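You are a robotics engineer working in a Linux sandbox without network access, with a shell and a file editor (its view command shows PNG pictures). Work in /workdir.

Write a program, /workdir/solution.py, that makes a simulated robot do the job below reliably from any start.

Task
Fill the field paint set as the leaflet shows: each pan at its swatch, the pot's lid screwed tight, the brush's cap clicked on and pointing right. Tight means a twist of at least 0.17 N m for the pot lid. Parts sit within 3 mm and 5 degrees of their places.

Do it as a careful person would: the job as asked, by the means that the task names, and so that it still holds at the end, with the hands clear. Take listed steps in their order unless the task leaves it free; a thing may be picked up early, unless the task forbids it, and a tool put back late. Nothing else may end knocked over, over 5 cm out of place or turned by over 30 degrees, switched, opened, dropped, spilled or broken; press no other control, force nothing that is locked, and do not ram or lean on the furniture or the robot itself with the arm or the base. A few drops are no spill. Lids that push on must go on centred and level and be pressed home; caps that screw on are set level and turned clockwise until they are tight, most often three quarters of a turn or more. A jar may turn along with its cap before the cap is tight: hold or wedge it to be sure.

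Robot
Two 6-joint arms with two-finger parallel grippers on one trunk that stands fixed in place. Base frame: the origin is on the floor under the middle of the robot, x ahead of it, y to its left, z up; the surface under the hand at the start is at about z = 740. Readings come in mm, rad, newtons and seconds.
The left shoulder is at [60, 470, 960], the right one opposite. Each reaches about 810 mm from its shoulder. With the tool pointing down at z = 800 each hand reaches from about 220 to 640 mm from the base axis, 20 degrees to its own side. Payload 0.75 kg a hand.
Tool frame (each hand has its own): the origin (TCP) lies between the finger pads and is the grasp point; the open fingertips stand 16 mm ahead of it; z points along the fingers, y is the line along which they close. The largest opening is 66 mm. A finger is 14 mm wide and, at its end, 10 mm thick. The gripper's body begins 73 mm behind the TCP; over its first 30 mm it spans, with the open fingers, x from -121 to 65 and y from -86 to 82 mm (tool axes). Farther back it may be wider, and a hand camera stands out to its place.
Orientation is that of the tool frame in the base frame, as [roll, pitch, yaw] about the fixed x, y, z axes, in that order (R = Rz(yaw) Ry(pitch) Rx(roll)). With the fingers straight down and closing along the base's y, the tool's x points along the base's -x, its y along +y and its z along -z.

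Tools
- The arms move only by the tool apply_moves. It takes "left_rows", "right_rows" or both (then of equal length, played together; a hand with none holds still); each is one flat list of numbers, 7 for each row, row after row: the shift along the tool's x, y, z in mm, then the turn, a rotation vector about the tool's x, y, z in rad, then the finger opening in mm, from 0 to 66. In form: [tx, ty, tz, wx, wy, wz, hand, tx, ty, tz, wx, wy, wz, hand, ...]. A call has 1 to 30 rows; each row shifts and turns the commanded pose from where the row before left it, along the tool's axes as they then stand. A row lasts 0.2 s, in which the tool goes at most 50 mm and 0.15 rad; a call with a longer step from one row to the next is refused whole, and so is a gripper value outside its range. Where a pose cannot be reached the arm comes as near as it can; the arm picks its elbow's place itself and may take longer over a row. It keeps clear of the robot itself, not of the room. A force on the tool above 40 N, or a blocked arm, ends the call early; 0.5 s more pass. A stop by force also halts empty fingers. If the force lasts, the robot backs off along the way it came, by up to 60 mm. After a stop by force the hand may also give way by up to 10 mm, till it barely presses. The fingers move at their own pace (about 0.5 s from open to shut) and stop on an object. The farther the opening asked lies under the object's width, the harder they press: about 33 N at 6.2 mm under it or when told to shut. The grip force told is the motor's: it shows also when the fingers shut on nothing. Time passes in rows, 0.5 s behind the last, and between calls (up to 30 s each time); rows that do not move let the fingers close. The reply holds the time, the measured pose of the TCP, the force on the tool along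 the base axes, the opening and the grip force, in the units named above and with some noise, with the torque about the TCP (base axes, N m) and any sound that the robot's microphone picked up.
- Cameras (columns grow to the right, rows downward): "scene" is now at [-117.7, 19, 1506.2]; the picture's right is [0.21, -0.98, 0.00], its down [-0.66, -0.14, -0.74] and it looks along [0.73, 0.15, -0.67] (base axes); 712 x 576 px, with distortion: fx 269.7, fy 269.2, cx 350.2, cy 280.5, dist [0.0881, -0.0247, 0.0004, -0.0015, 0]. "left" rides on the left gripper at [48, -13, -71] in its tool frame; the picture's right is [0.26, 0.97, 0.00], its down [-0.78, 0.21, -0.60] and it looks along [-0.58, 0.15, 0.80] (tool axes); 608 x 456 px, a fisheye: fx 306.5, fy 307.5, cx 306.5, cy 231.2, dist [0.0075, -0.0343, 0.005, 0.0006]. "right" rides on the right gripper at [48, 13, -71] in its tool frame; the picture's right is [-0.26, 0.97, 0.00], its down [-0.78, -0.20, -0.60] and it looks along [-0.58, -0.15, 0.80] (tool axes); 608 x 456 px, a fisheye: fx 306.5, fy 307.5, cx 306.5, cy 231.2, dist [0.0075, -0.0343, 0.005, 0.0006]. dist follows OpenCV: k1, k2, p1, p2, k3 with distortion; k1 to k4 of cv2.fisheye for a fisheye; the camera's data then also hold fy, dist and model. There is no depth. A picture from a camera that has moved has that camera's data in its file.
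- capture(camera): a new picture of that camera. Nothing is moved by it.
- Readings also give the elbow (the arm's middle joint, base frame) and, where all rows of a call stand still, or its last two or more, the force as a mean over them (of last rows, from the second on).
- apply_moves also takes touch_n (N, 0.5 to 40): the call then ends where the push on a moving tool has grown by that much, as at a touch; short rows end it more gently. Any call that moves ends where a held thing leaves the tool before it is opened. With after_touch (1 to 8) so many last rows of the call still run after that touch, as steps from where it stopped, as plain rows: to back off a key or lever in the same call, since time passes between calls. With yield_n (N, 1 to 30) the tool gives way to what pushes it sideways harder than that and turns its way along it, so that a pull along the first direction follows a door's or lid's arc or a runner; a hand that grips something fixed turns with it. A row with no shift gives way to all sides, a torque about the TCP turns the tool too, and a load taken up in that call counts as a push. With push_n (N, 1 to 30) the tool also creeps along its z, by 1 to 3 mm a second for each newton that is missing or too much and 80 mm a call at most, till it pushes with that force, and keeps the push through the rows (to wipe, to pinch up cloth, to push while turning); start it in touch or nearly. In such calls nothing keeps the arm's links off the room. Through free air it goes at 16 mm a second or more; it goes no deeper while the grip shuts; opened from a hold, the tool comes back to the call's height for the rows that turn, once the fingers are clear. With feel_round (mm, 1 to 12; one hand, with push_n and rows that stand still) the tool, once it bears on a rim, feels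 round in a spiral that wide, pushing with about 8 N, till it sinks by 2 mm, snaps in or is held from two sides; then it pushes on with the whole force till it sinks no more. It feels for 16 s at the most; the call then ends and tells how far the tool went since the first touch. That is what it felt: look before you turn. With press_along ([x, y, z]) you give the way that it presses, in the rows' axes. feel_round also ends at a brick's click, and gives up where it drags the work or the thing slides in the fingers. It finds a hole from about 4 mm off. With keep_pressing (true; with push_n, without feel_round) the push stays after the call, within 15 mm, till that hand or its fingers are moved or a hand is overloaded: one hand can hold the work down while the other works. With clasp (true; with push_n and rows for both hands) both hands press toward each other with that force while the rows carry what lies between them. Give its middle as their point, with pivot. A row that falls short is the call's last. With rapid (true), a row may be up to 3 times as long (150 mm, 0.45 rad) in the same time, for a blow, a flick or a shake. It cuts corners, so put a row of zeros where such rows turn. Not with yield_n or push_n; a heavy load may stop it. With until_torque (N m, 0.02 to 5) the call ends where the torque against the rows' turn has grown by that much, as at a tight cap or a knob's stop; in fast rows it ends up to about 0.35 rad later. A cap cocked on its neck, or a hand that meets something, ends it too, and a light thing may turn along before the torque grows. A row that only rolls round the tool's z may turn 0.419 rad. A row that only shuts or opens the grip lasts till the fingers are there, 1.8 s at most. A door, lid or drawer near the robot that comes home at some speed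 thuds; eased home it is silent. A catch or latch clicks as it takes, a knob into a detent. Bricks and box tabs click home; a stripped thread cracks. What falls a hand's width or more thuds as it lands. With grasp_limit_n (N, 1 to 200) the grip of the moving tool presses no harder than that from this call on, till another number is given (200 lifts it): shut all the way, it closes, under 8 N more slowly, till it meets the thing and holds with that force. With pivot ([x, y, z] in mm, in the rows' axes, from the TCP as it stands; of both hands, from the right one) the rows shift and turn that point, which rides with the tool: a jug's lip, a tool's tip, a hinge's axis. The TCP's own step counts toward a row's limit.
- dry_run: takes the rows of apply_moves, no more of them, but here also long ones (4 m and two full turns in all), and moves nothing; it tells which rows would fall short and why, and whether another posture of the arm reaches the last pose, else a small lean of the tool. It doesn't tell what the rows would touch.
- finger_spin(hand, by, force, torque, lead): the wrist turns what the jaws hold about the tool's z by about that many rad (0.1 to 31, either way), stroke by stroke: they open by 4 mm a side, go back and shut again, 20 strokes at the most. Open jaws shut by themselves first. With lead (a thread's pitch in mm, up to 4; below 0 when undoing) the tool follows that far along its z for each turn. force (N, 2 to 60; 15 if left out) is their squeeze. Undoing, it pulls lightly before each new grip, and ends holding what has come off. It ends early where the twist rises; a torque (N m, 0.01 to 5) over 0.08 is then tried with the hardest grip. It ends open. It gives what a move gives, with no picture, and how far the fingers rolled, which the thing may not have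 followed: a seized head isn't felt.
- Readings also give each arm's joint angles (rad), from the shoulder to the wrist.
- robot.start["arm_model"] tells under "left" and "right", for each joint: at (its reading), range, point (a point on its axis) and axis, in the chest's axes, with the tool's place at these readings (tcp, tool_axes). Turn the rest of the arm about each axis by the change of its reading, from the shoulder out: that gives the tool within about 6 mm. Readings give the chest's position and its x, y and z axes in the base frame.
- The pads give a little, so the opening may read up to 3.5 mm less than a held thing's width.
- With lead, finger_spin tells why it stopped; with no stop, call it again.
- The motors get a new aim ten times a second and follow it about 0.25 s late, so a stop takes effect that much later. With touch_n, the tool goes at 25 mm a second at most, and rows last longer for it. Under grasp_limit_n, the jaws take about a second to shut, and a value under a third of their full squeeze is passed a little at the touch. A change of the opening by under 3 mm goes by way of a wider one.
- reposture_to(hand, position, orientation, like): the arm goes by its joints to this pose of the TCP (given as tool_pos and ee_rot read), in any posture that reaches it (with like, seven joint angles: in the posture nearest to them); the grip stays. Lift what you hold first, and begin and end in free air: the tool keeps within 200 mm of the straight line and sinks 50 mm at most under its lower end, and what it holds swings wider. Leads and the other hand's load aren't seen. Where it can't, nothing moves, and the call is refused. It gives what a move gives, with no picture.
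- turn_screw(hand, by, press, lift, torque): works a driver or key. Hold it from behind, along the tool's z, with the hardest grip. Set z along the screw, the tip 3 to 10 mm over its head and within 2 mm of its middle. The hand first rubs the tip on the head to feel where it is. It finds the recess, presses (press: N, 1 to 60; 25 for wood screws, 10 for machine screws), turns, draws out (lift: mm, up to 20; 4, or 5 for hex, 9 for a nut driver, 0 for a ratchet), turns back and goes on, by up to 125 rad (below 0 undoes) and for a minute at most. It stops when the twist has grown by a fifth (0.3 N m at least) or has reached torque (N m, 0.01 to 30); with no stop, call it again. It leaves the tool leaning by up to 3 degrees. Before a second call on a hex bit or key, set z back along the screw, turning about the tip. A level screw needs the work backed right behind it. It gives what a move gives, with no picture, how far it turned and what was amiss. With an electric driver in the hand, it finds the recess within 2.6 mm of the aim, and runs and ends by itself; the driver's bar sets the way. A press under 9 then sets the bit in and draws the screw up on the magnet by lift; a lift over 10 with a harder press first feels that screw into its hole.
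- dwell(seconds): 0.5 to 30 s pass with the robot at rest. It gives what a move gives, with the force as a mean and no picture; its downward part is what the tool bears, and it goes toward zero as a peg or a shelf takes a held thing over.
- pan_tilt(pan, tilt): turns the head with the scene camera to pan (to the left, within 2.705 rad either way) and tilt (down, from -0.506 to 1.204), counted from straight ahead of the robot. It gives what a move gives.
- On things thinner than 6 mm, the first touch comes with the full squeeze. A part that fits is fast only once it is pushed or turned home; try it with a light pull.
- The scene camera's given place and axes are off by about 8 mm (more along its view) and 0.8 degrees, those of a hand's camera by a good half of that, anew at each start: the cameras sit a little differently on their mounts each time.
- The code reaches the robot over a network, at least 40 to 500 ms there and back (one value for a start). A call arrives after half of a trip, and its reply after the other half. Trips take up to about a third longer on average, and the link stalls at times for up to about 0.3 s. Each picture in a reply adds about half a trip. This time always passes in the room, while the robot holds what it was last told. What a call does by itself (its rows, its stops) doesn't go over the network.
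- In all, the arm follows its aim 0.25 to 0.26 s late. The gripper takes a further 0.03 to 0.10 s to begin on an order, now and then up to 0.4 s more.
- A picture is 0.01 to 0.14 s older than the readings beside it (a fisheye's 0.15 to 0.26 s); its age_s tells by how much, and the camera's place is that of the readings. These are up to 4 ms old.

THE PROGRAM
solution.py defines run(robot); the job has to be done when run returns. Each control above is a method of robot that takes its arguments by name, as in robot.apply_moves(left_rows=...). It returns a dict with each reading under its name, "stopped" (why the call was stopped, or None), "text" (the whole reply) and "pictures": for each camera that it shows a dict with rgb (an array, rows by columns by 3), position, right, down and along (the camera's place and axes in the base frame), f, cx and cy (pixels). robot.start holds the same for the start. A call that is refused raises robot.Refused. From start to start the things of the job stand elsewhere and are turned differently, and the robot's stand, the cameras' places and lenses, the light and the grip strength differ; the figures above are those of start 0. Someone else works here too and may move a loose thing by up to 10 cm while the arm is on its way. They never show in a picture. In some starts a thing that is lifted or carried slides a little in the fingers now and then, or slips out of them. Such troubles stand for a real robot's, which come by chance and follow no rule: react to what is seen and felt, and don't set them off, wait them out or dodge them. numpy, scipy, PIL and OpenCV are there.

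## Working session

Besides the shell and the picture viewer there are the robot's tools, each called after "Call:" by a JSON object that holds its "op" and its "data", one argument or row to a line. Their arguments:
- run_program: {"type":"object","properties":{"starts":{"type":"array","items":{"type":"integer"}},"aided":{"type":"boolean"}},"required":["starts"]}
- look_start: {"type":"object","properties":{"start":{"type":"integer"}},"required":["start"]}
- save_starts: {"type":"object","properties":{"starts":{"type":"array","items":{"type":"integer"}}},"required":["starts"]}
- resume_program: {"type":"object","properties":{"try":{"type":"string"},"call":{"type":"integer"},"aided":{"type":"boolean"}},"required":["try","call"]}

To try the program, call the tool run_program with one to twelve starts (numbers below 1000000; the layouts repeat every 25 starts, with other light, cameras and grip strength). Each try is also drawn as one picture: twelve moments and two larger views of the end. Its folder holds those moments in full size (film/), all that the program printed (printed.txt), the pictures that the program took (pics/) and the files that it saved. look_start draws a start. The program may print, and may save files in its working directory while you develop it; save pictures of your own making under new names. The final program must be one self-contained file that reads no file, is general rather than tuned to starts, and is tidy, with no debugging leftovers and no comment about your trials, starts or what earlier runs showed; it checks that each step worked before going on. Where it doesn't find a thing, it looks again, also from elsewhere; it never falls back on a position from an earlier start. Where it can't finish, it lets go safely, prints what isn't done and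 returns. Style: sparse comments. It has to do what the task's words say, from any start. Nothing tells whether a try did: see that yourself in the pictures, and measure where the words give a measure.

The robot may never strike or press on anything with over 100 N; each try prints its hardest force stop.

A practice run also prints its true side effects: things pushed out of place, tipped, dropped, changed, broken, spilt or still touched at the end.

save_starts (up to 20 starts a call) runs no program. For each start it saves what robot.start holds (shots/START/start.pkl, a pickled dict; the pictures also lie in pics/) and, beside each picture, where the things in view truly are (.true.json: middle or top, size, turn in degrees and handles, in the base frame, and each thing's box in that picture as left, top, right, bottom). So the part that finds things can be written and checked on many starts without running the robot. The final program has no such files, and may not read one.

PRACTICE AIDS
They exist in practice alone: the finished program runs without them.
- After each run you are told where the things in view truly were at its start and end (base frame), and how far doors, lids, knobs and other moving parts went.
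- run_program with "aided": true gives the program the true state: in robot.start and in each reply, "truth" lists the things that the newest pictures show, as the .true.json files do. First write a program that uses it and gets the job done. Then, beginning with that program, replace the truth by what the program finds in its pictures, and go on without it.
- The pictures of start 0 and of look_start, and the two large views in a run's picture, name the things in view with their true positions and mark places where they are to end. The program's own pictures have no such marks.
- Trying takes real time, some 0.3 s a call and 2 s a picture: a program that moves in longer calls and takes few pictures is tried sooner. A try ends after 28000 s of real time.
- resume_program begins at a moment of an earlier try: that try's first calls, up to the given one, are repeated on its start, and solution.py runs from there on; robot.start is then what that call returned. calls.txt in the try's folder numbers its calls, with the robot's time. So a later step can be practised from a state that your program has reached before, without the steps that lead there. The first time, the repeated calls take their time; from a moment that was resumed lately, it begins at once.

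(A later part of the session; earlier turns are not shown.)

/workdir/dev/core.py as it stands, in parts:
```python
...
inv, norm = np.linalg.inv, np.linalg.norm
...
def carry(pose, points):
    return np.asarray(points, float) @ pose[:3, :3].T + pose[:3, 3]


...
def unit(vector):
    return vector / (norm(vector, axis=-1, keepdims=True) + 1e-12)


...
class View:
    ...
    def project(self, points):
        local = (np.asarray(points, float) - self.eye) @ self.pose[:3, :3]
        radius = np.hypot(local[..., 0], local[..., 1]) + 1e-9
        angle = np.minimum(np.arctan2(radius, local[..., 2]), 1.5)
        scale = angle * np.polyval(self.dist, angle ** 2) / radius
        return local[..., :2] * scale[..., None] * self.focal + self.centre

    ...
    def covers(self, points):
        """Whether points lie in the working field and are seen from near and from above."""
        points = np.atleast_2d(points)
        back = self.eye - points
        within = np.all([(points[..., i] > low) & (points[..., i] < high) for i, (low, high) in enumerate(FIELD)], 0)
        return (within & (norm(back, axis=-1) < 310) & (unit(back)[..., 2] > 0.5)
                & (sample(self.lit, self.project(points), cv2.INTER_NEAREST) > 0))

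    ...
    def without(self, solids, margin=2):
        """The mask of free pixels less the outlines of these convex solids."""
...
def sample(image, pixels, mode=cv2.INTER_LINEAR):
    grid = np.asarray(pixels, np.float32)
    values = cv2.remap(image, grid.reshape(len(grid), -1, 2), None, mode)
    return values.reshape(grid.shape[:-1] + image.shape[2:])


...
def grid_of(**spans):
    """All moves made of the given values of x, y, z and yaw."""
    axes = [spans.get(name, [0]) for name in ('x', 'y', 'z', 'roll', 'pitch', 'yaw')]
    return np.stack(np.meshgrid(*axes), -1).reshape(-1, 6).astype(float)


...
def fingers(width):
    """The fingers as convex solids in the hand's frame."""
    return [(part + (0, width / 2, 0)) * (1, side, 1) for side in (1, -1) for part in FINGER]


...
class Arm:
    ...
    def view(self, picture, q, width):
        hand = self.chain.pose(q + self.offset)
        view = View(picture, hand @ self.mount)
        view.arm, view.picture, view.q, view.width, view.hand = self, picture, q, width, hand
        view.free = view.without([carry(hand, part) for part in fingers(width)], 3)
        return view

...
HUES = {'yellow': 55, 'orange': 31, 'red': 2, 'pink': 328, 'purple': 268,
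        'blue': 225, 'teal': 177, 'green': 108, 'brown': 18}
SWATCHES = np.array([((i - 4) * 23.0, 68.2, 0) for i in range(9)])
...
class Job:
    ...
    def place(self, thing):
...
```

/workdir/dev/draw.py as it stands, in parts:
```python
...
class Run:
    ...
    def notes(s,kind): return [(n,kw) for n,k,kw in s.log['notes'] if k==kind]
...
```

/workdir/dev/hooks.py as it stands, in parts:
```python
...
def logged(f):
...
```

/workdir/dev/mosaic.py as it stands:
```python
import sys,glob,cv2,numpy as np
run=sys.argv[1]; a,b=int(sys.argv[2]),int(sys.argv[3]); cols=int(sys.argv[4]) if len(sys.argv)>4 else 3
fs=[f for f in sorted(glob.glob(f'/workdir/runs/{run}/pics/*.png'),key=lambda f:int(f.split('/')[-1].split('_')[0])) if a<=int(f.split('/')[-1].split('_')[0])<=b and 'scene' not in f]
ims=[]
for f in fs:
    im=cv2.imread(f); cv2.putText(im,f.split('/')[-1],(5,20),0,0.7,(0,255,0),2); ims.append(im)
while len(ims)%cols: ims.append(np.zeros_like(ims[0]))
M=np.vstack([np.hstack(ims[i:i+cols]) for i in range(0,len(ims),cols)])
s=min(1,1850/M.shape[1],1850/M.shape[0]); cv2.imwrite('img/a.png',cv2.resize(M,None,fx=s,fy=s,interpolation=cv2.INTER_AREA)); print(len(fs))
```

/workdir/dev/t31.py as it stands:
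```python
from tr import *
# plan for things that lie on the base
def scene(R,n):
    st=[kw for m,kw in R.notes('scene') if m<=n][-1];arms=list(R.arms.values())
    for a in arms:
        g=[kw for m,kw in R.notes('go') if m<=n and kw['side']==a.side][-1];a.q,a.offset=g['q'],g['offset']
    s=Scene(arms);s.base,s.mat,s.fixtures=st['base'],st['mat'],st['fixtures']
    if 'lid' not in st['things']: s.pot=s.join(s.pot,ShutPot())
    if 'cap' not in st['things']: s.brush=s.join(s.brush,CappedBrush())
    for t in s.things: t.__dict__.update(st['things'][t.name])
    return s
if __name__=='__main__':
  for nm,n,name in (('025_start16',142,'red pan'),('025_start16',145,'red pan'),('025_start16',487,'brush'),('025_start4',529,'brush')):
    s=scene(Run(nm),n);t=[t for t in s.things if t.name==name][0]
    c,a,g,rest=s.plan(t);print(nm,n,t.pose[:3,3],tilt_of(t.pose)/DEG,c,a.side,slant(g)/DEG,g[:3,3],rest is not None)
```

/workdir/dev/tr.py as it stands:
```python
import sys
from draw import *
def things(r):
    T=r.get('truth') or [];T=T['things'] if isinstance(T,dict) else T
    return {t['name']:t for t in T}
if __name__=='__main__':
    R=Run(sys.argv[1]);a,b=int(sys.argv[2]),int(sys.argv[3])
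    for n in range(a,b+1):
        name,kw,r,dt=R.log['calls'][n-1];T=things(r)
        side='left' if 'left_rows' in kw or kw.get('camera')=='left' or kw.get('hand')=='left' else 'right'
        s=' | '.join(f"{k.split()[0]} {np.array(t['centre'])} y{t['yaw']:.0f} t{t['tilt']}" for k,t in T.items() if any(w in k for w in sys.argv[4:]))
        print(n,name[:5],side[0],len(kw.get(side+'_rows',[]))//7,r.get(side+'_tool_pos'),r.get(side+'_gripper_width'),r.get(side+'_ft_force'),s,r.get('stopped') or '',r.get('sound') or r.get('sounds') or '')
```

View /workdir/dev/img/a.png

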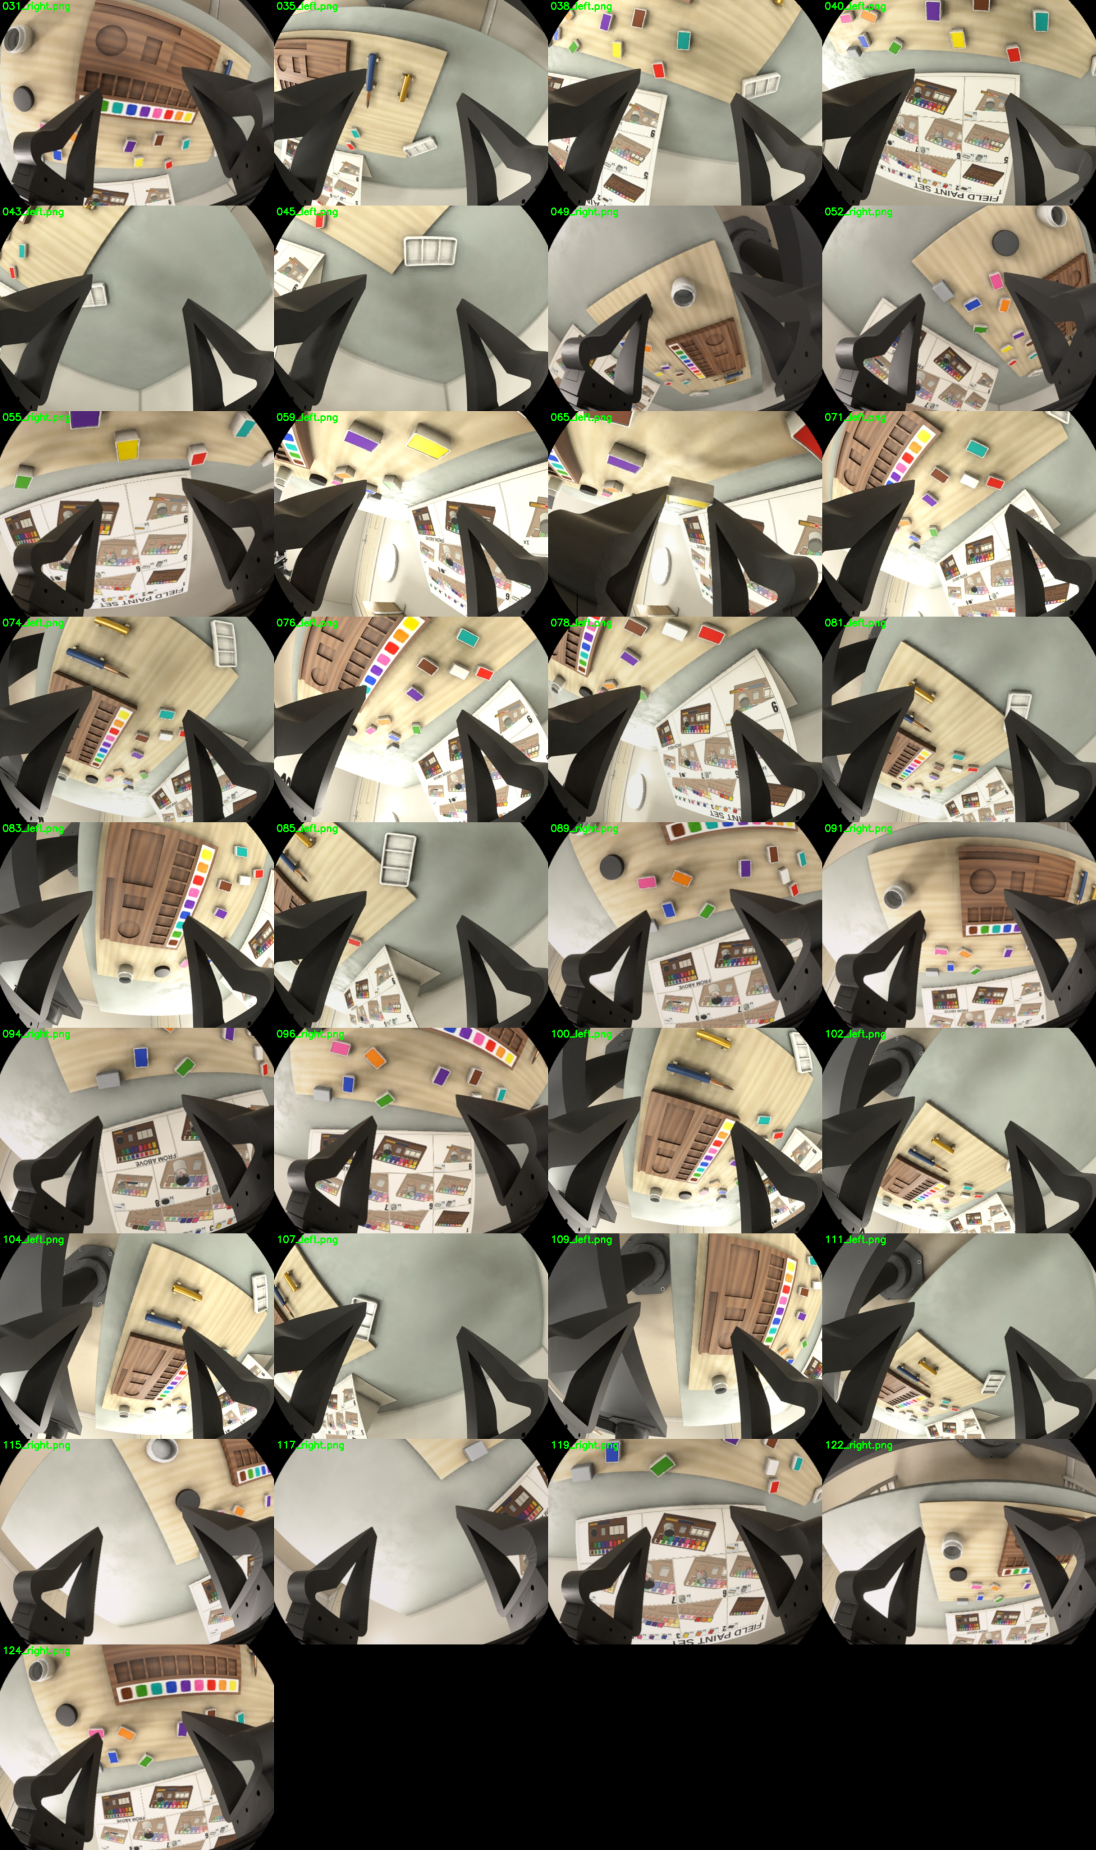

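```bash
cd /workdir/dev; python3 mosaic.py 039_start318 55 78 3; sed -n 52,72p /workdir/runs/039_start318/calls.txt | cut -c1-250; head -30 /workdir/runs/039_start318/printed.txt | cut -c1-200; cat build.py; cat x12.py; cat draw.py | head -80
```

```text
7
52 151.0 s apply_moves
53 153.2 s apply_moves
54 156.9 s apply_moves
55 157.1 s capture
56 159.7 s apply_moves
57 159.9 s capture
58 162.9 s apply_moves
59 163.1 s capture
60 166.2 s apply_moves
61 166.4 s capture
62 170.7 s apply_moves
63 170.8 s capture
64 174.4 s apply_moves
65 174.6 s capture
66 178.7 s apply_moves
67 178.9 s capture
68 182.6 s apply_moves
69 187.4 s apply_moves
70 187.6 s capture
71 190.8 s apply_moves
72 191.0 s capture
Not done: the yellow pan is not in its place. the yellow pan was not found
import sys,glob,re
src=''.join(open(f).read() for f in sorted(glob.glob('/workdir/dev/src/*.py')))
open('/workdir/dev/core.py','w').write(src)
if len(sys.argv)>1 and sys.argv[1]=='final':
    open('/workdir/solution.py','w').write(''.join(l for l in src.splitlines(True) if not l.rstrip().endswith('#dev')))
elif len(sys.argv)>1:
    open('/workdir/solution.py','w').write(src+'\n\n'+open('/workdir/dev/hooks.py').read()+'\n\n'+open(sys.argv[1]).read())
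_seek=Job.seek
def seek(self,thing,n=[0]):
    n[0]+=1
    if n[0]>10: raise RuntimeError('too many seeks')
    _seek(self,thing)
Job.seek=seek
_rec=Job.recover
def recover(self,n=[0]):
    n[0]+=1
    if n[0]>12: raise RuntimeError('too many troubles')
    _rec(self)
Job.recover=recover
run=logged(run)
import cv2,numpy as np
from core import *
def show(view,fits=(),scale=2,crop=None,free=None,label='',pts=(),gamma=1):
    im=255*(view.image[:,:,::-1]/255)**gamma
    f=view.free if free is None else free
    im=im.astype(np.uint8).copy()
    x0,y0,x1,y1=crop or (0,0,608,456)
    x0,y0=max(0,int(x0)),max(0,int(y0));x1,y1=min(608,int(x1)),min(456,int(y1))
    im=cv2.resize(im[y0:y1,x0:x1],None,fx=scale,fy=scale,interpolation=cv2.INTER_CUBIC)
    fm=cv2.resize(f[y0:y1,x0:x1],(im.shape[1],im.shape[0]),interpolation=cv2.INTER_NEAREST)
    cv2.drawContours(im,cv2.findContours(fm,cv2.RETR_LIST,cv2.CHAIN_APPROX_NONE)[0],-1,(255,0,255),1)
    def dot(u,c,r=1.5): cv2.circle(im,tuple((((u-[x0,y0]+0.5)*scale-0.5)*8).round().astype(int).tolist()),int(r*8),c,-1,cv2.LINE_AA,3)
    for fit in fits:
        if fit is None or not hasattr(fit,'edges'): continue
        for u,g in zip(view.project(carry(fit.pose,fit.edges[:,:3])),fit.good): dot(u,(0,200,0) if g else (0,0,255),1.2)
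    for p in pts:
        for u in view.project(np.atleast_2d(p)): dot(u,(255,255,0),1.2)
    im=im[::-1,::-1].copy()
    cv2.putText(im,label,(4,14),0,0.5,(0,0,0),3);cv2.putText(im,label,(4,14),0,0.5,(0,255,255),1)
    return im
def around(view,p,r):
    u=view.project(np.array(p,float));u=np.clip(u,r,[608-r,456-r]);return (u[0]-r,u[1]-r,u[0]+r,u[1]+r)
def sheet(ims,cols,out='/workdir/dev/img/a.png'):
    H=max(i.shape[0] for i in ims);W=max(i.shape[1] for i in ims);S=np.zeros(((len(ims)+cols-1)//cols*H,cols*W,3),np.uint8)
    for k,i in enumerate(ims): S[k//cols*H:k//cols*H+i.shape[0],k%cols*W:k%cols*W+i.shape[1]]=i
    cv2.imwrite(out,S)
np.set_printoptions(precision=2,suppress=True,linewidth=170)
import pickle,glob
class Run:
    def __init__(s,name):
        s.dir=sorted(glob.glob(f'/workdir/runs/{name}*'))[0];s.log=pickle.load(open(s.dir+'/log.pkl','rb'));s.start=s.log['start']
        s.arms={h:Arm(s,h) for h in('left','right')}
        s.views={n-(s.log['calls'][n-1][0]!='capture'):kw for n,k,kw in s.log['notes'] if k=='view'}
        F=sorted((f for f in glob.glob(s.dir+'/pics/*.png') if not f.split('/')[-1].startswith('000')),key=lambda f:int(f.split('/')[-1].split('_')[0]))
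        s.files=dict(zip([i+1 for i,c in enumerate(s.log['calls']) if c[0]=='capture'],F))
    def notes(s,kind): return [(n,kw) for n,k,kw in s.log['notes'] if k==kind]
    def view(s,n,final=False):
        kw=s.views[n];a=s.arms[kw['side']];src=[k for k in s.views.values() if k['side']==kw['side']][-1] if final else kw
        a.offset,a.mount=src['offset'],frame((2.7*(int(s.dir.split('/')[-1][:3])<25),0,0))@src['mount']
        pic=dict(s.log['calls'][n-1][2]['pictures'][kw['side']]);pic['rgb']=cv2.imread(s.files[n])[:,:,::-1]
        v=a.view(pic,kw['q'],kw['width']);v.hand=v.pose@inv(a.mount);v.call=n;return v
```

View /workdir/dev/img/a.png

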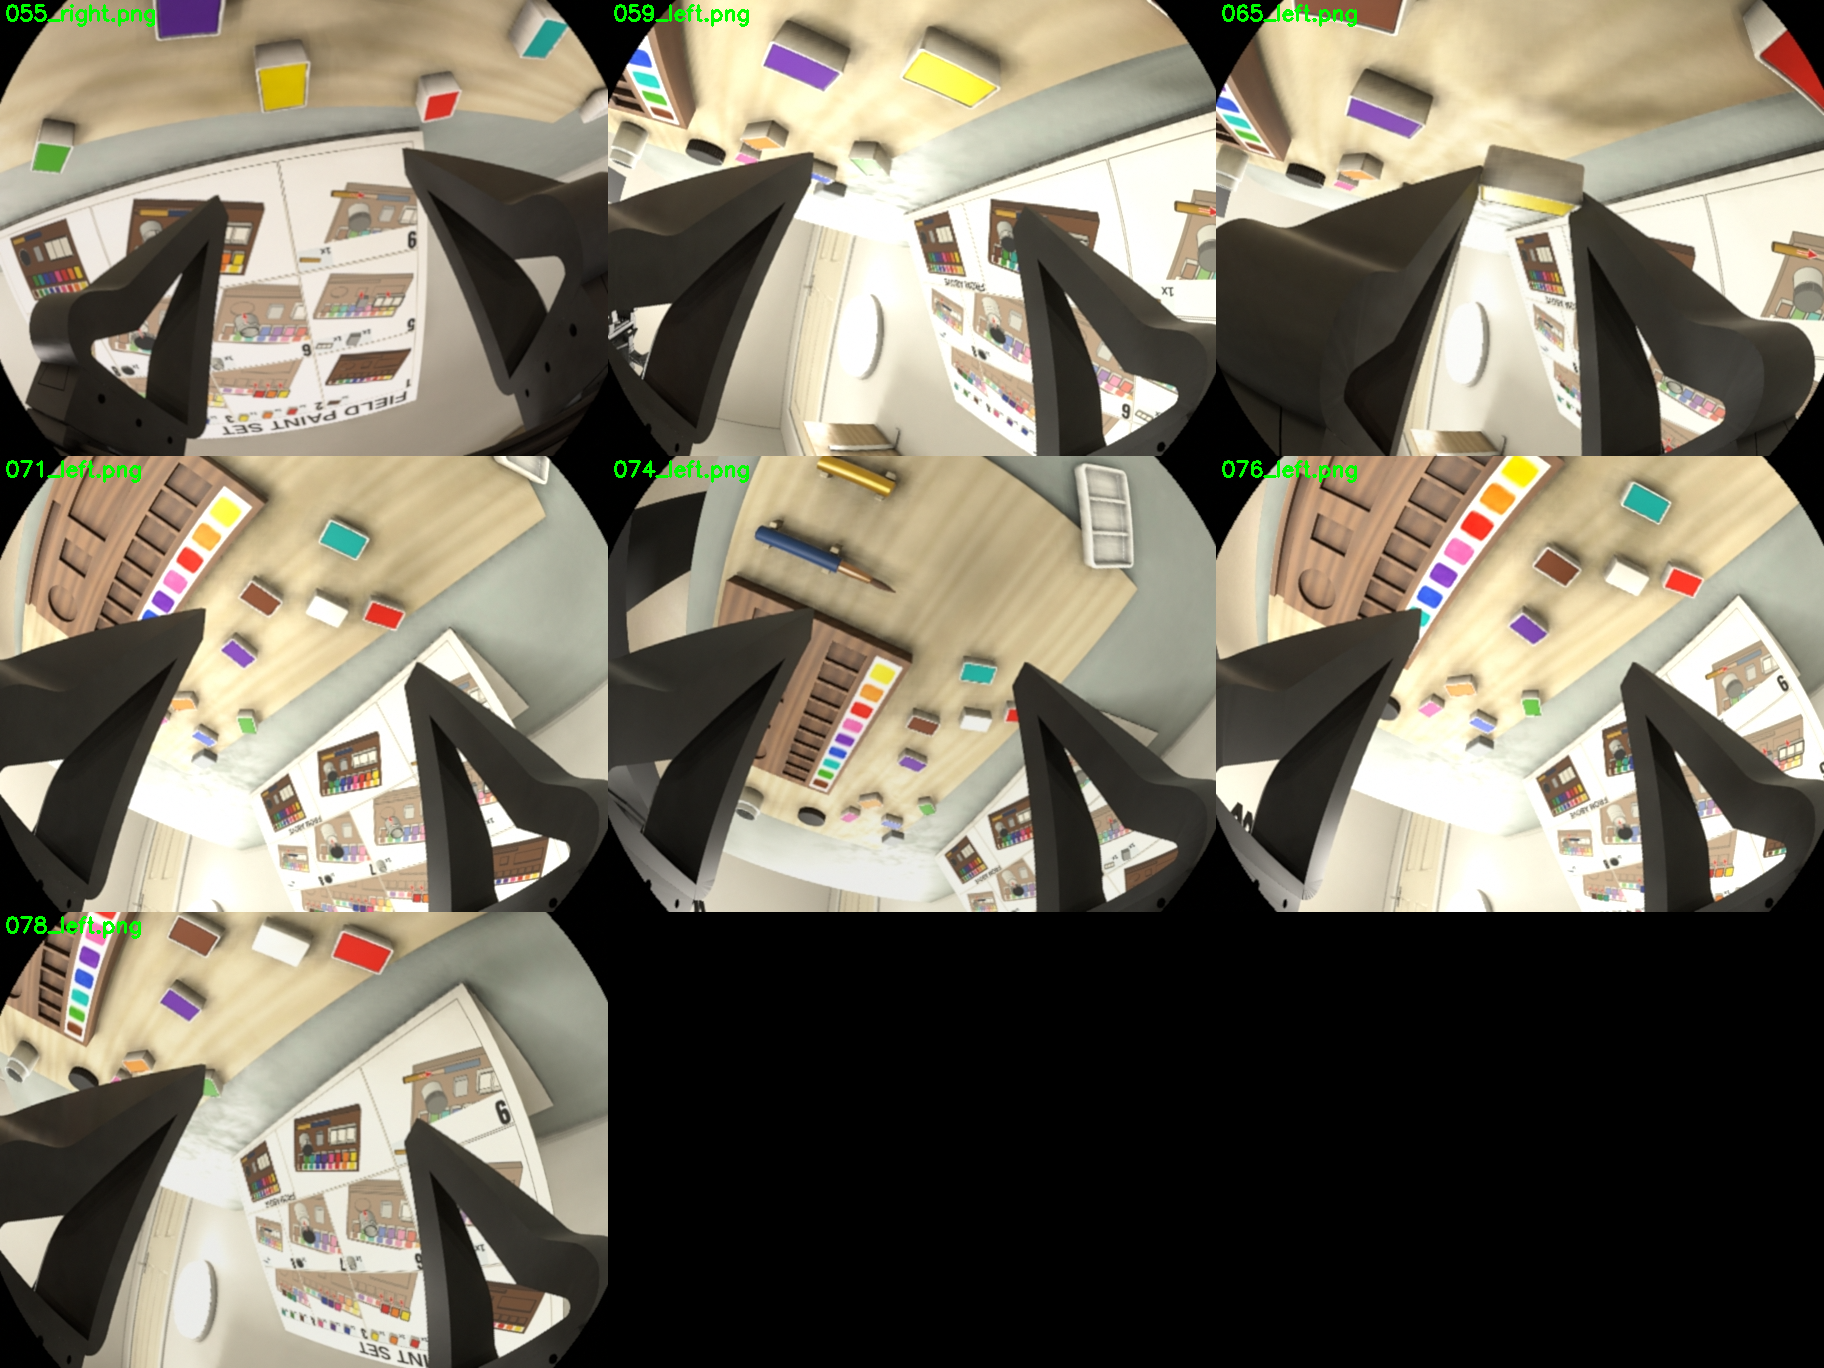

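```bash
cd /workdir/dev; cat hooks.py; cat sub.py; cat /workdir/runs/039_start318/pics/065_left.json | head -c 900; ls /workdir/runs/039_start318/film
```

```text
import pickle as _pickle, time as _time, traceback as _traceback
np.set_printoptions(precision=2, suppress=True, linewidth=200)
LOG = {'calls': [], 'notes': []}
_t0 = _time.time()
_out = None


def say(*a):
    global _out
    if _out is None:
        _out = open('log.txt', 'w')
    print('%3d %4.0fs' % (len(LOG['calls']), _time.time() - _t0), *[('%.2f' % v if isinstance(v, float) else v) for v in a], file=_out, flush=True)


class Spy:
    def __init__(self, robot):
        self.robot, self.start, self.Refused = robot, robot.start, robot.Refused
        LOG['start'] = self.light(robot.start)

    @staticmethod
    def light(r):
        r = dict(r)
        r['pictures'] = {k: {a: b for a, b in p.items() if a != 'rgb'} for k, p in (r.get('pictures') or {}).items()}
        return r

    def __getattr__(self, name):
        def call(**kw):
            t = _time.time()
            try:
                r = getattr(self.robot, name)(**kw)
            except self.Refused as e:
                say('REFUSED', name, e)
                raise
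            LOG['calls'].append((name, kw, self.light(r), _time.time() - t))
            if r.get('stopped'):
                say('STOPPED', name, r['stopped'])
            return r
        return call


def note(kind, **kw):
    LOG['notes'].append((len(LOG['calls']), kind, kw))


def _arm_note(self, kind, **kw):
    note(kind, side=self.side, q=self.q.copy(), way=self.way.copy(), command=self.command.copy(), offset=self.offset.copy(), force=self.force, **kw)


Arm.note = _arm_note
_look = Arm.look


def _logged_look(self):
    v = _look(self)
    v.call = len(LOG['calls'])
    note('view', side=self.side, q=self.q.copy(), width=self.width, offset=self.offset.copy(), mount=self.mount.copy())
    return v


Arm.look = _logged_look


def logged(f):
    def run(robot):
        try:
            f(Spy(robot))
        except Exception:
            say(_traceback.format_exc())
            print(_traceback.format_exc()[-600:])
        finally:
            say('end')
            _pickle.dump(LOG, open('log.pkl', 'wb'))
    return run


def restore(robot, name, call):
    """Rebuilds the job as it was at a call of an earlier try."""
    import glob
    log = _pickle.load(open(glob.glob(f'/workdir/runs/{name}*')[0] + '/log.pkl', 'rb'))
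    now, robot.start = robot.start, log['start']
    LOG['start'] = log['start']
    job = Job(robot)
    for arm in job.arms:
        view = [kw for n, k, kw in log['notes'] if k == 'view' and kw['side'] == arm.side and n <= call][-1]
        go = [kw for n, k, kw in log['notes'] if k == 'go' and kw['side'] == arm.side and n <= call][-1]
        arm.offset = [kw for n, k, kw in log['notes'] if k == 'go' and kw['side'] == arm.side][-1]['offset']
        arm.mount = [kw for n, k, kw in log['notes'] if k == 'view' and kw['side'] == arm.side][-1]['mount']
        arm.command, arm.way, arm.doubt = go['command'], go['way'], 0.35
        arm.opening = [c[1][arm.side + '_rows'][-1] for c in log['calls'][:call] if arm.side + '_rows' in c[1]][-1]
        arm.read(now)
    states = [kw for n, k, kw in log['notes'] if k == 'scene' and n <= call]
    if states:
        state = states[-1]
        job.scene.base, job.scene.mat, job.scene.fixtures = state['base'], state['mat'], state['fixtures']
        if 'lid' not in state['things']:
            job.scene.pot = job.scene.join(job.scene.pot, ShutPot())
        if 'cap' not in state['things']:
            job.scene.brush = job.scene.join(job.scene.brush, CappedBrush())
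        for thing in job.scene.things:
            thing.__dict__.update(state['things'][thing.name])
        for arm, load in zip(job.arms, state['loads']):
            arm.load = next((t for t in job.scene.things if t.name == load), None)
    return job


def _snapshot(job):
    s = job.scene
    note('scene', base=s.base, mat=s.mat, fixtures=list(s.fixtures), loads=[a.load and a.load.name for a in job.arms],
         things={t.name: {k: getattr(t, k) for k in ('pose', 'held', 'last_seen', 'placed', 'fast', 'seen_from', 'turned', 'mouth_seen') if hasattr(t, k)} for t in s.things})


_move = Job.move


def _logged_move(self, *a, **k):
    _snapshot(self)
    return _move(self, *a, **k)


Job.move = _logged_move
def sub(path, old, new):
    s=open(path).read(); assert s.count(old)==1,(path,old,s.count(old)); open(path,'w').write(s.replace(old,new))
A,B,C,D,E,F,G=['/workdir/dev/src/'+n+'.py' for n in ('a_geometry','b_view','c_arm','d_base','e_things','f_scene','g_job')]
{"position": [548.1, 85.8, 811.1], "right": [0.907, 0.4138, -0.0787], "down": [0.1417, -0.124, 0.9821], "along": [0.3966, -0.9019, -0.1711], "f": 306.5, "cx": 306.5, "cy": 231.2, "fy": 307.5, "dist": [0.0075, -0.0343, 0.005, 0.0006], "model": "fisheye", "age_s": 0.162}00_0s.png
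01_76s.png
02_195s.png
03_312s.png
04_608s.png
05_928s.png
06_1268s.png
07_1575s.png
08_2159s.png
09_2661s.png
10_3447s.png
11_3809s.png
```

```bash
cd /workdir/dev; ls /workdir/runs/039_start310/pics/*.png | sed 's/.*\///;s/.png//;s/_left/L/;s/_right/R/' | sort -n | tr '\n' ' ' | cut -c1-1200; echo; cat /workdir/runs/039_start310/printed.txt | cut -c1-200
```

```text
000L 000R 000_scene 004L 006L 009L 012L 014L 017L 021R 024R 027R 029R 032R 036L 039L 042L 045L 047L 050L 054R 057R 068R 076R 080L 086L 088L 099L 103R 108R 111R 123R 132R 145R 148L 156L 158L 169L 173R 176R 181R 189R 191R 196R 199R 209R 211R 216R 224R 226R 231R 234R 244R 246R 252R 254R 264R 267L 278L 280L 290L 294R 299R 307R 309R 316R 318R 329R 332L 337L 339L 350L 353R 358R 361R 370R 373L 375L 383L 388L 390L 392L 394L 396L 398L 401L 403L 405L 407L 409L 411L 413L 415L 417L 420L 422L 424L 426L 428L 430L 432L 435R 437R 440R 442R 444R 446R 449L 451L 453L 455L 457L 459L 462L 464L 466L 468L 470L 472L 474L 476L 478L 482R 489R 491R 500R 502R 507R 510R 518R 526R 541R 543R 548R 550R 559R 561R 574R 586R 588R 598R 600R 611R 621R 625L 635L 637L 643L 645L 647L 649L 651L 653L 655L 658L 660L 662L 664L 666L 668L 670L 672L 674L 676L 678L 680L 682L 684L 686L 689L 691L 693L 695L 698R 700R 702R 704R 706R 709L 711L 713L 715L 718R 721R 723R 725R 727R 729R 732L 734L 736L 738L 740L 742L 744L 746L 748L 750L 753L 755L 757L 759L 761L 763L 765L 767L 769L 771L 773L 775L 777L 779L 781L 783L 786R 789R 791R 793R 795R 798L 800L 802L 804L 806L 809R 811R 813R 815R 817R 820L 823R 826R 829L 831L 833L 835L 837L 839L 841L 

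Not done: the mixing plate is not in its place. the fingers did not get down beside the mixing plate
Not done: the cap is not in its place. no way was found to bring the cap to its place
```

View /workdir/runs/039_start310/film.png

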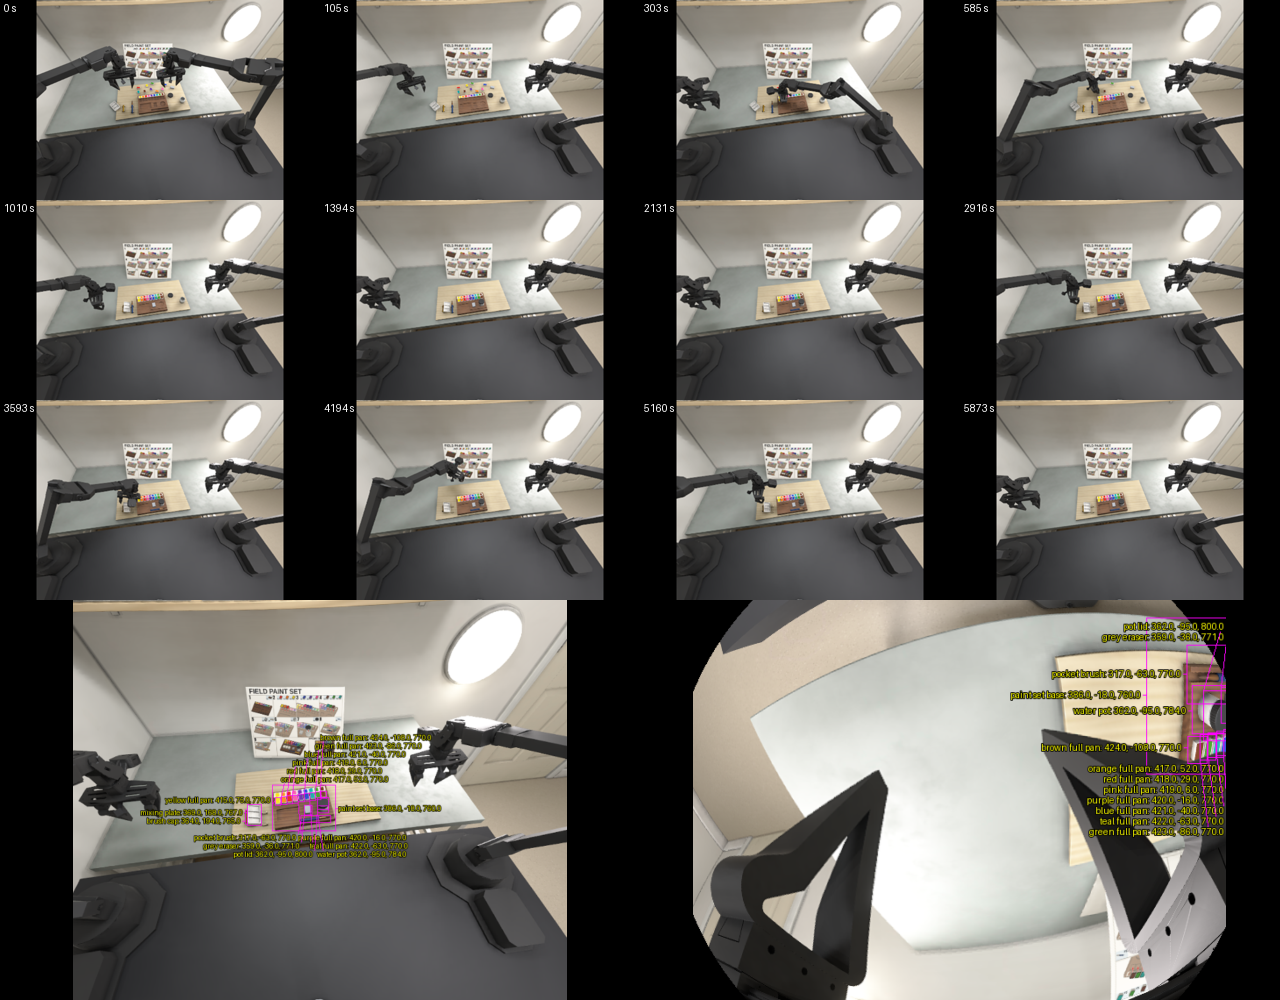

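```bash
cd /workdir/dev; python3 mosaic.py 039_start310 373 396 3
```

```text
8
```

View /workdir/dev/img/a.png

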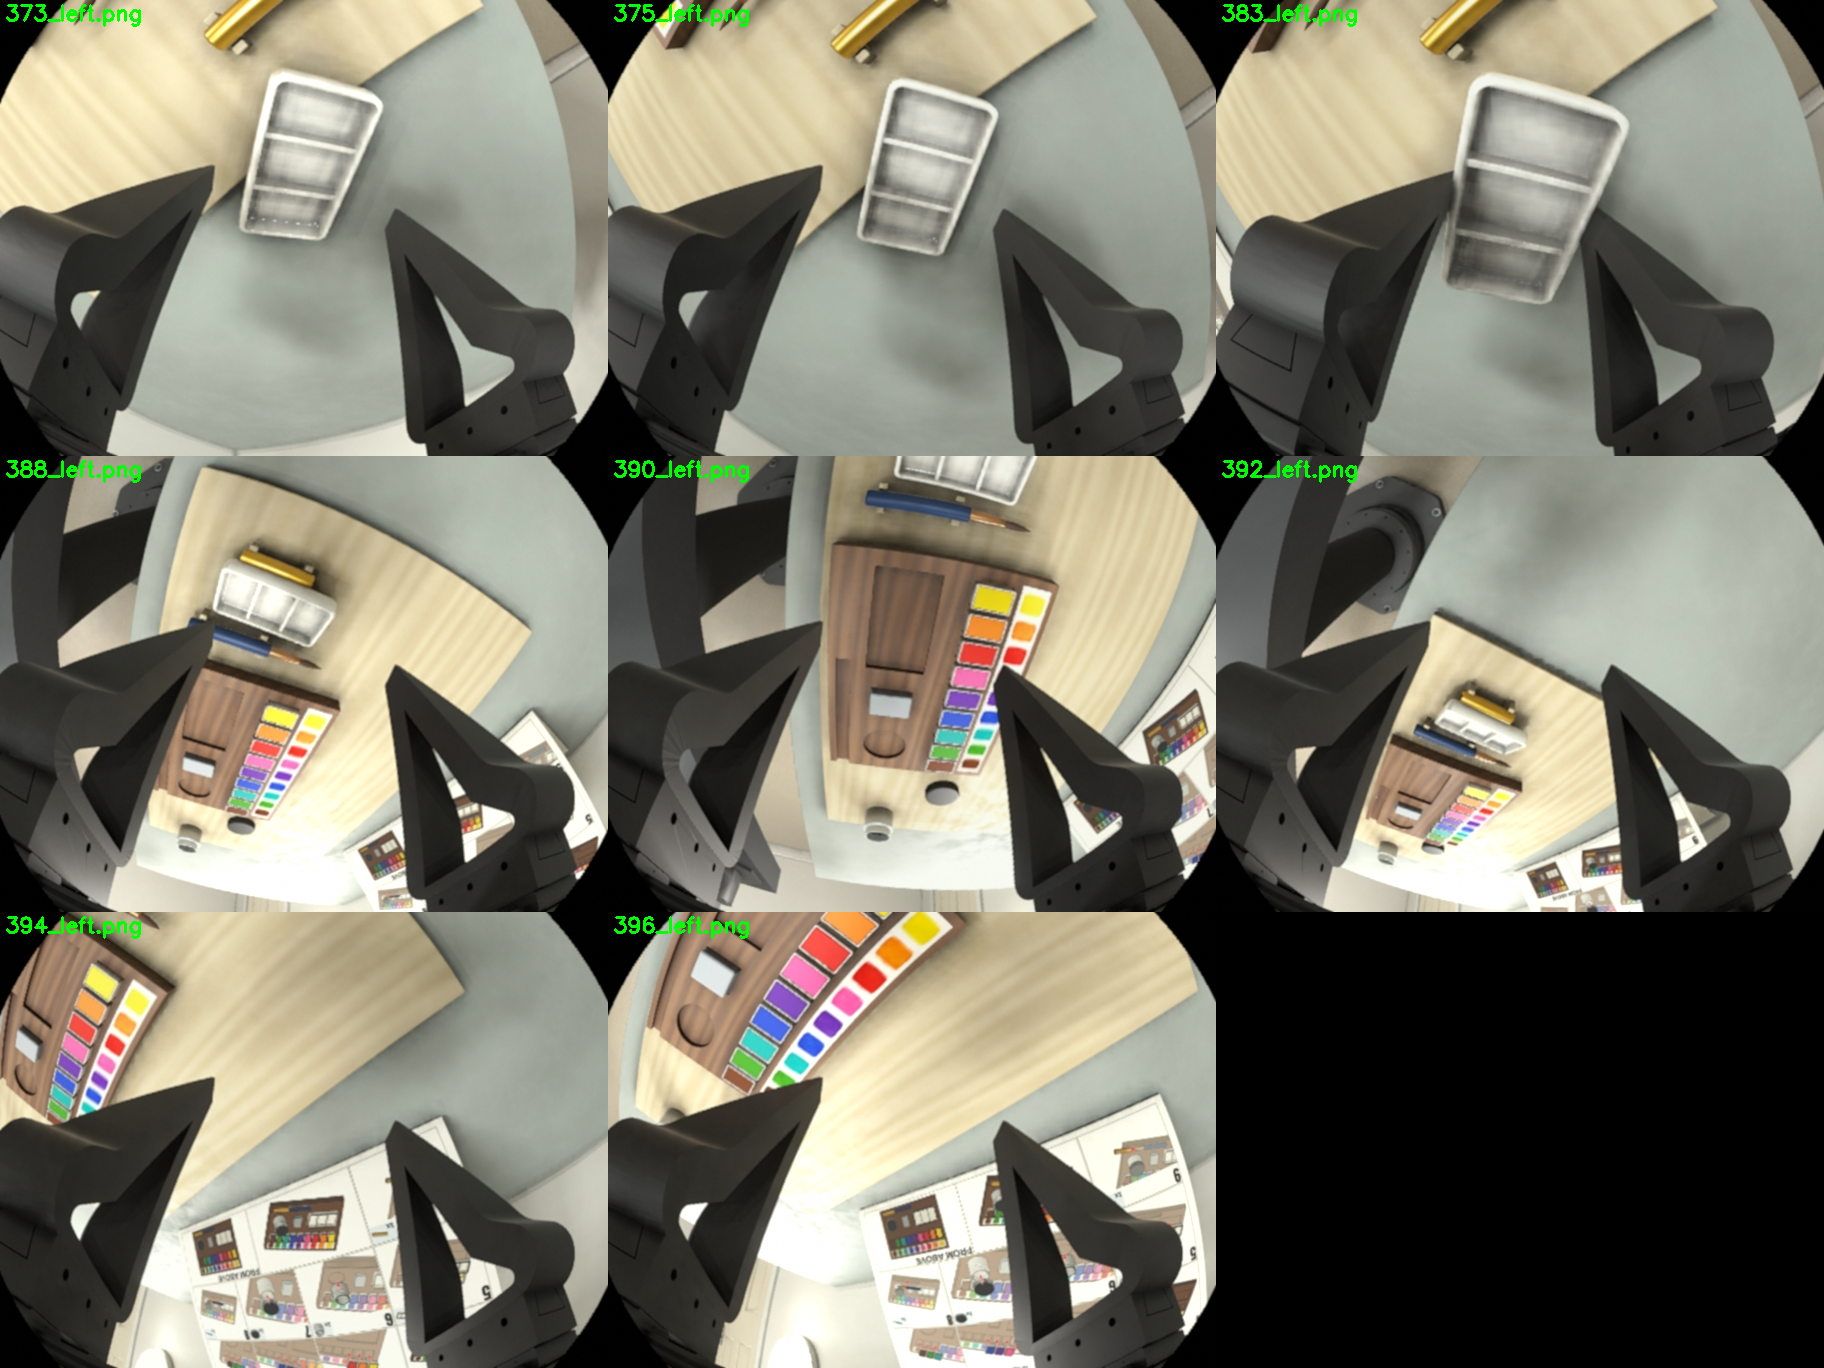

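```bash
cd /workdir/dev; python3 build.py; ls -d /workdir/runs/*/log.pkl | sed 's/.*runs\///;s/\/log.pkl//' | tr '\n' ' ' | fold -w 200; cat > c1.py <<'EOF'
# colours of pans, swatches, strip and fingers in logged runs
from t31 import *
import os
runs={}
for f in sorted(glob.glob('/workdir/runs/*/log.pkl')):
    nm=f.split('/')[-2]
    if int(nm[:3])>=25 and len(glob.glob(f'/workdir/runs/{nm}/pics/*.png'))>70: runs[nm.split('start')[1]]=nm
rows=[]
for st,nm in runs.items():
  try:
    R=Run(nm); scenes=R.notes('scene')
    for n in sorted(R.views):
        if n not in R.files: continue
        later=[kw for m,kw in scenes if m>=n]
        if not later: continue
        s=later[0]; v=R.view(n)
        if s['base'] is None or not s['fixtures']: continue
        fing=np.median(v.image[(v.lit>0)&(v.without([carry(v.hand,p) for p in fingers(v.width)],0)==0)&(v.free==0)&(v.image.max(2)<110)],0)
        def col(pts):
            px=v.project(pts)
            if not (sample(v.free,px,cv2.INTER_NEAREST)>0).all() or not v.covers(pts[:1]).all(): return None
            c=sample(v.image,px); return np.median(c,0),np.ptp(c,axis=0).max()
        for i,c in enumerate(HUES):
            t=s['things'][c+' pan']
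            if t['pose'] is not None and t['held'] is None:
                r=col(carry(t['pose'],grid_of(x=(-3,0,3),y=(-6,0,6),z=[6.5])[:,:3]))
                if r: rows.append((nm,n,v.arm.side,'pan',i,*r[0],r[1],*fing,v.brightness,norm(v.eye-t['pose'][:3,3]),unit(v.eye-t['pose'][:3,3])[2]))
            r=col(carry(s['base'],SWATCHES[i]+grid_of(x=(-2,0,2),y=(-2,0,2))[:,:3]))
            p=carry(s['base'],SWATCHES[i])
            if r: rows.append((nm,n,v.arm.side,'swatch',i,*r[0],r[1],*fing,v.brightness,norm(v.eye-p),unit(v.eye-p)[2]))
    print(nm,len(rows),flush=True)
  except Exception as e: print(nm,'ERR',e,flush=True)
pickle.dump(rows,open('colours.pkl','wb'))
EOF
export OMP_NUM_THREADS=1 OPENBLAS_NUM_THREADS=1; nohup python3 c1.py > c1.out 2>&1 &
cat > x20.py <<'EOF'
def fill(self):
    self.place(self.scene.pans[0])
    raise RuntimeError('enough')
Job.fill=fill
_seek=Job.seek
def seek(self,thing,n=[0]):
    n[0]+=1
    if n[0]>1: raise RuntimeError('too many seeks')
    _seek(self,thing)
Job.seek=seek
run=logged(run)
EOF
python3 build.py x20.py
```

```text
006_start1 006_start2 009_start1 010_start9 011_start2 011_start3 011_start5 012_start20 012_start9 013_start0 013_start13 013_start15 013_start16 013_start22 013_start3 013_start4 013_start8 014_star
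t3 014_start8 015_start3 015_start8 016_start3 016_start4 016_start8 017_start3 017_start4 017_start8 018_start8 019_start8 020_start8 021_start0 021_start3 021_start4 021_start8 022_start0 023_start0
 023_start13 023_start16 023_start3 023_start4 023_start8 024_start0 024_start13 024_start4 025_start0 025_start13 025_start16 025_start18 025_start24 025_start3 025_start4 025_start8 026_start101 026
_start102 026_start105 026_start106 026_start107 026_start109 026_start110 026_start111 026_start112 026_start114 026_start115 026_start117 027_start101 028_start100 028_start103 028_start104 028_star
t108 028_start113 028_start116 028_start118 028_start119 028_start120 028_start121 028_start122 028_start123 029_start1 034_start104 034_start107 034_start108 034_start111 034_start220 034_start245 03
5_start104 035_start107 035_start108 035_start111 035_start220 035_start245 036_start245 037_start120 037_start123 037_start220 037_start245 
```

Call:
{"op": "run_program", "data": {
  "starts": [318],
  "aided": true
}}

```text
start 318: the program ran to its end; ended at 206 s after 78 calls; force stops 0; side effects: none; picture: runs/040_start318/film.png
truly, at the start (base frame, mm): paint set base middle [391.0, -15.0, 760.0], turned -93.0 degrees; yellow full pan middle [587.0, 2.0, 757.0], turned -84.0 degrees; orange full pan middle [528.0, -131.0, 757.0], turned -43.0 degrees; red full pan middle [604.0, 85.0, 757.0], turned -66.0 degrees; pink full pan middle [514.0, -185.0, 757.0], turned -15.0 degrees; purple full pan middle [539.0, -27.0, 757.0], turned -98.0 degrees; blue full pan middle [576.0, -172.0, 757.0], turned -97.0 degrees; teal full pan middle [538.0, 107.0, 757.0], turned -74.0 degrees; green full pan middle [601.0, -108.0, 757.0], turned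 -136.0 degrees; brown full pan middle [523.0, 31.0, 757.0], turned -89.0 degrees; mixing plate middle [560.0, 282.0, 754.0], turned -54.0 degrees; grey eraser middle [600.0, -227.0, 758.0], turned 174.0 degrees; water pot middle [363.0, -236.0, 771.0], turned 64.0 degrees; pocket brush middle [386.0, 145.0, 765.0], turned -93.0 degrees; pot lid middle [464.0, -232.0, 757.0], turned 0.0 degrees; brush cap middle [384.0, 210.0, 765.0], turned -93.0 degrees
truly, at the end (base frame, mm): paint set base middle [390.0, -13.0, 760.0], turned -92.0 degrees; yellow full pan middle [427.0, 78.0, 770.0], turned -92.0 degrees; orange full pan middle [528.0, -131.0, 757.0], turned -43.0 degrees; red full pan middle [604.0, 85.0, 757.0], turned -66.0 degrees; pink full pan middle [514.0, -185.0, 757.0], turned -15.0 degrees; purple full pan middle [539.0, -27.0, 757.0], turned -98.0 degrees; blue full pan middle [576.0, -172.0, 757.0], turned -97.0 degrees; teal full pan middle [538.0, 107.0, 757.0], turned -74.0 degrees; green full pan middle [601.0, -108.0, 757.0], turned -136.0 degrees; brown full pan middle [523.0, 31.0, 757.0], turned -89.0 degrees; mixing plate middle [560.0, 282.0, 754.0], turned -54.0 degrees; grey eraser middle [600.0, -227.0, 758.0], turned 174.0 degrees; water pot middle [363.0, -236.0, 771.0], turned 64.0 degrees; pocket brush middle [386.0, 145.0, 765.0], turned -93.0 degrees; pot lid middle [464.0, -232.0, 757.0], turned 0.0 degrees; brush cap middle [384.0, 210.0, 765.0], turned -93.0 degrees
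Traceback (most recent call last):
  File "solution.py", line 2268, in run
    f(Spy(robot))
    ~^^^^^^^^^^^^
  File "solution.py", line 2187, in run
    job.fill()
    ~~~~~~~~^^
  File "solution.py", line 2327, in fill
    raise RuntimeError('enough')
RuntimeError: enough
```

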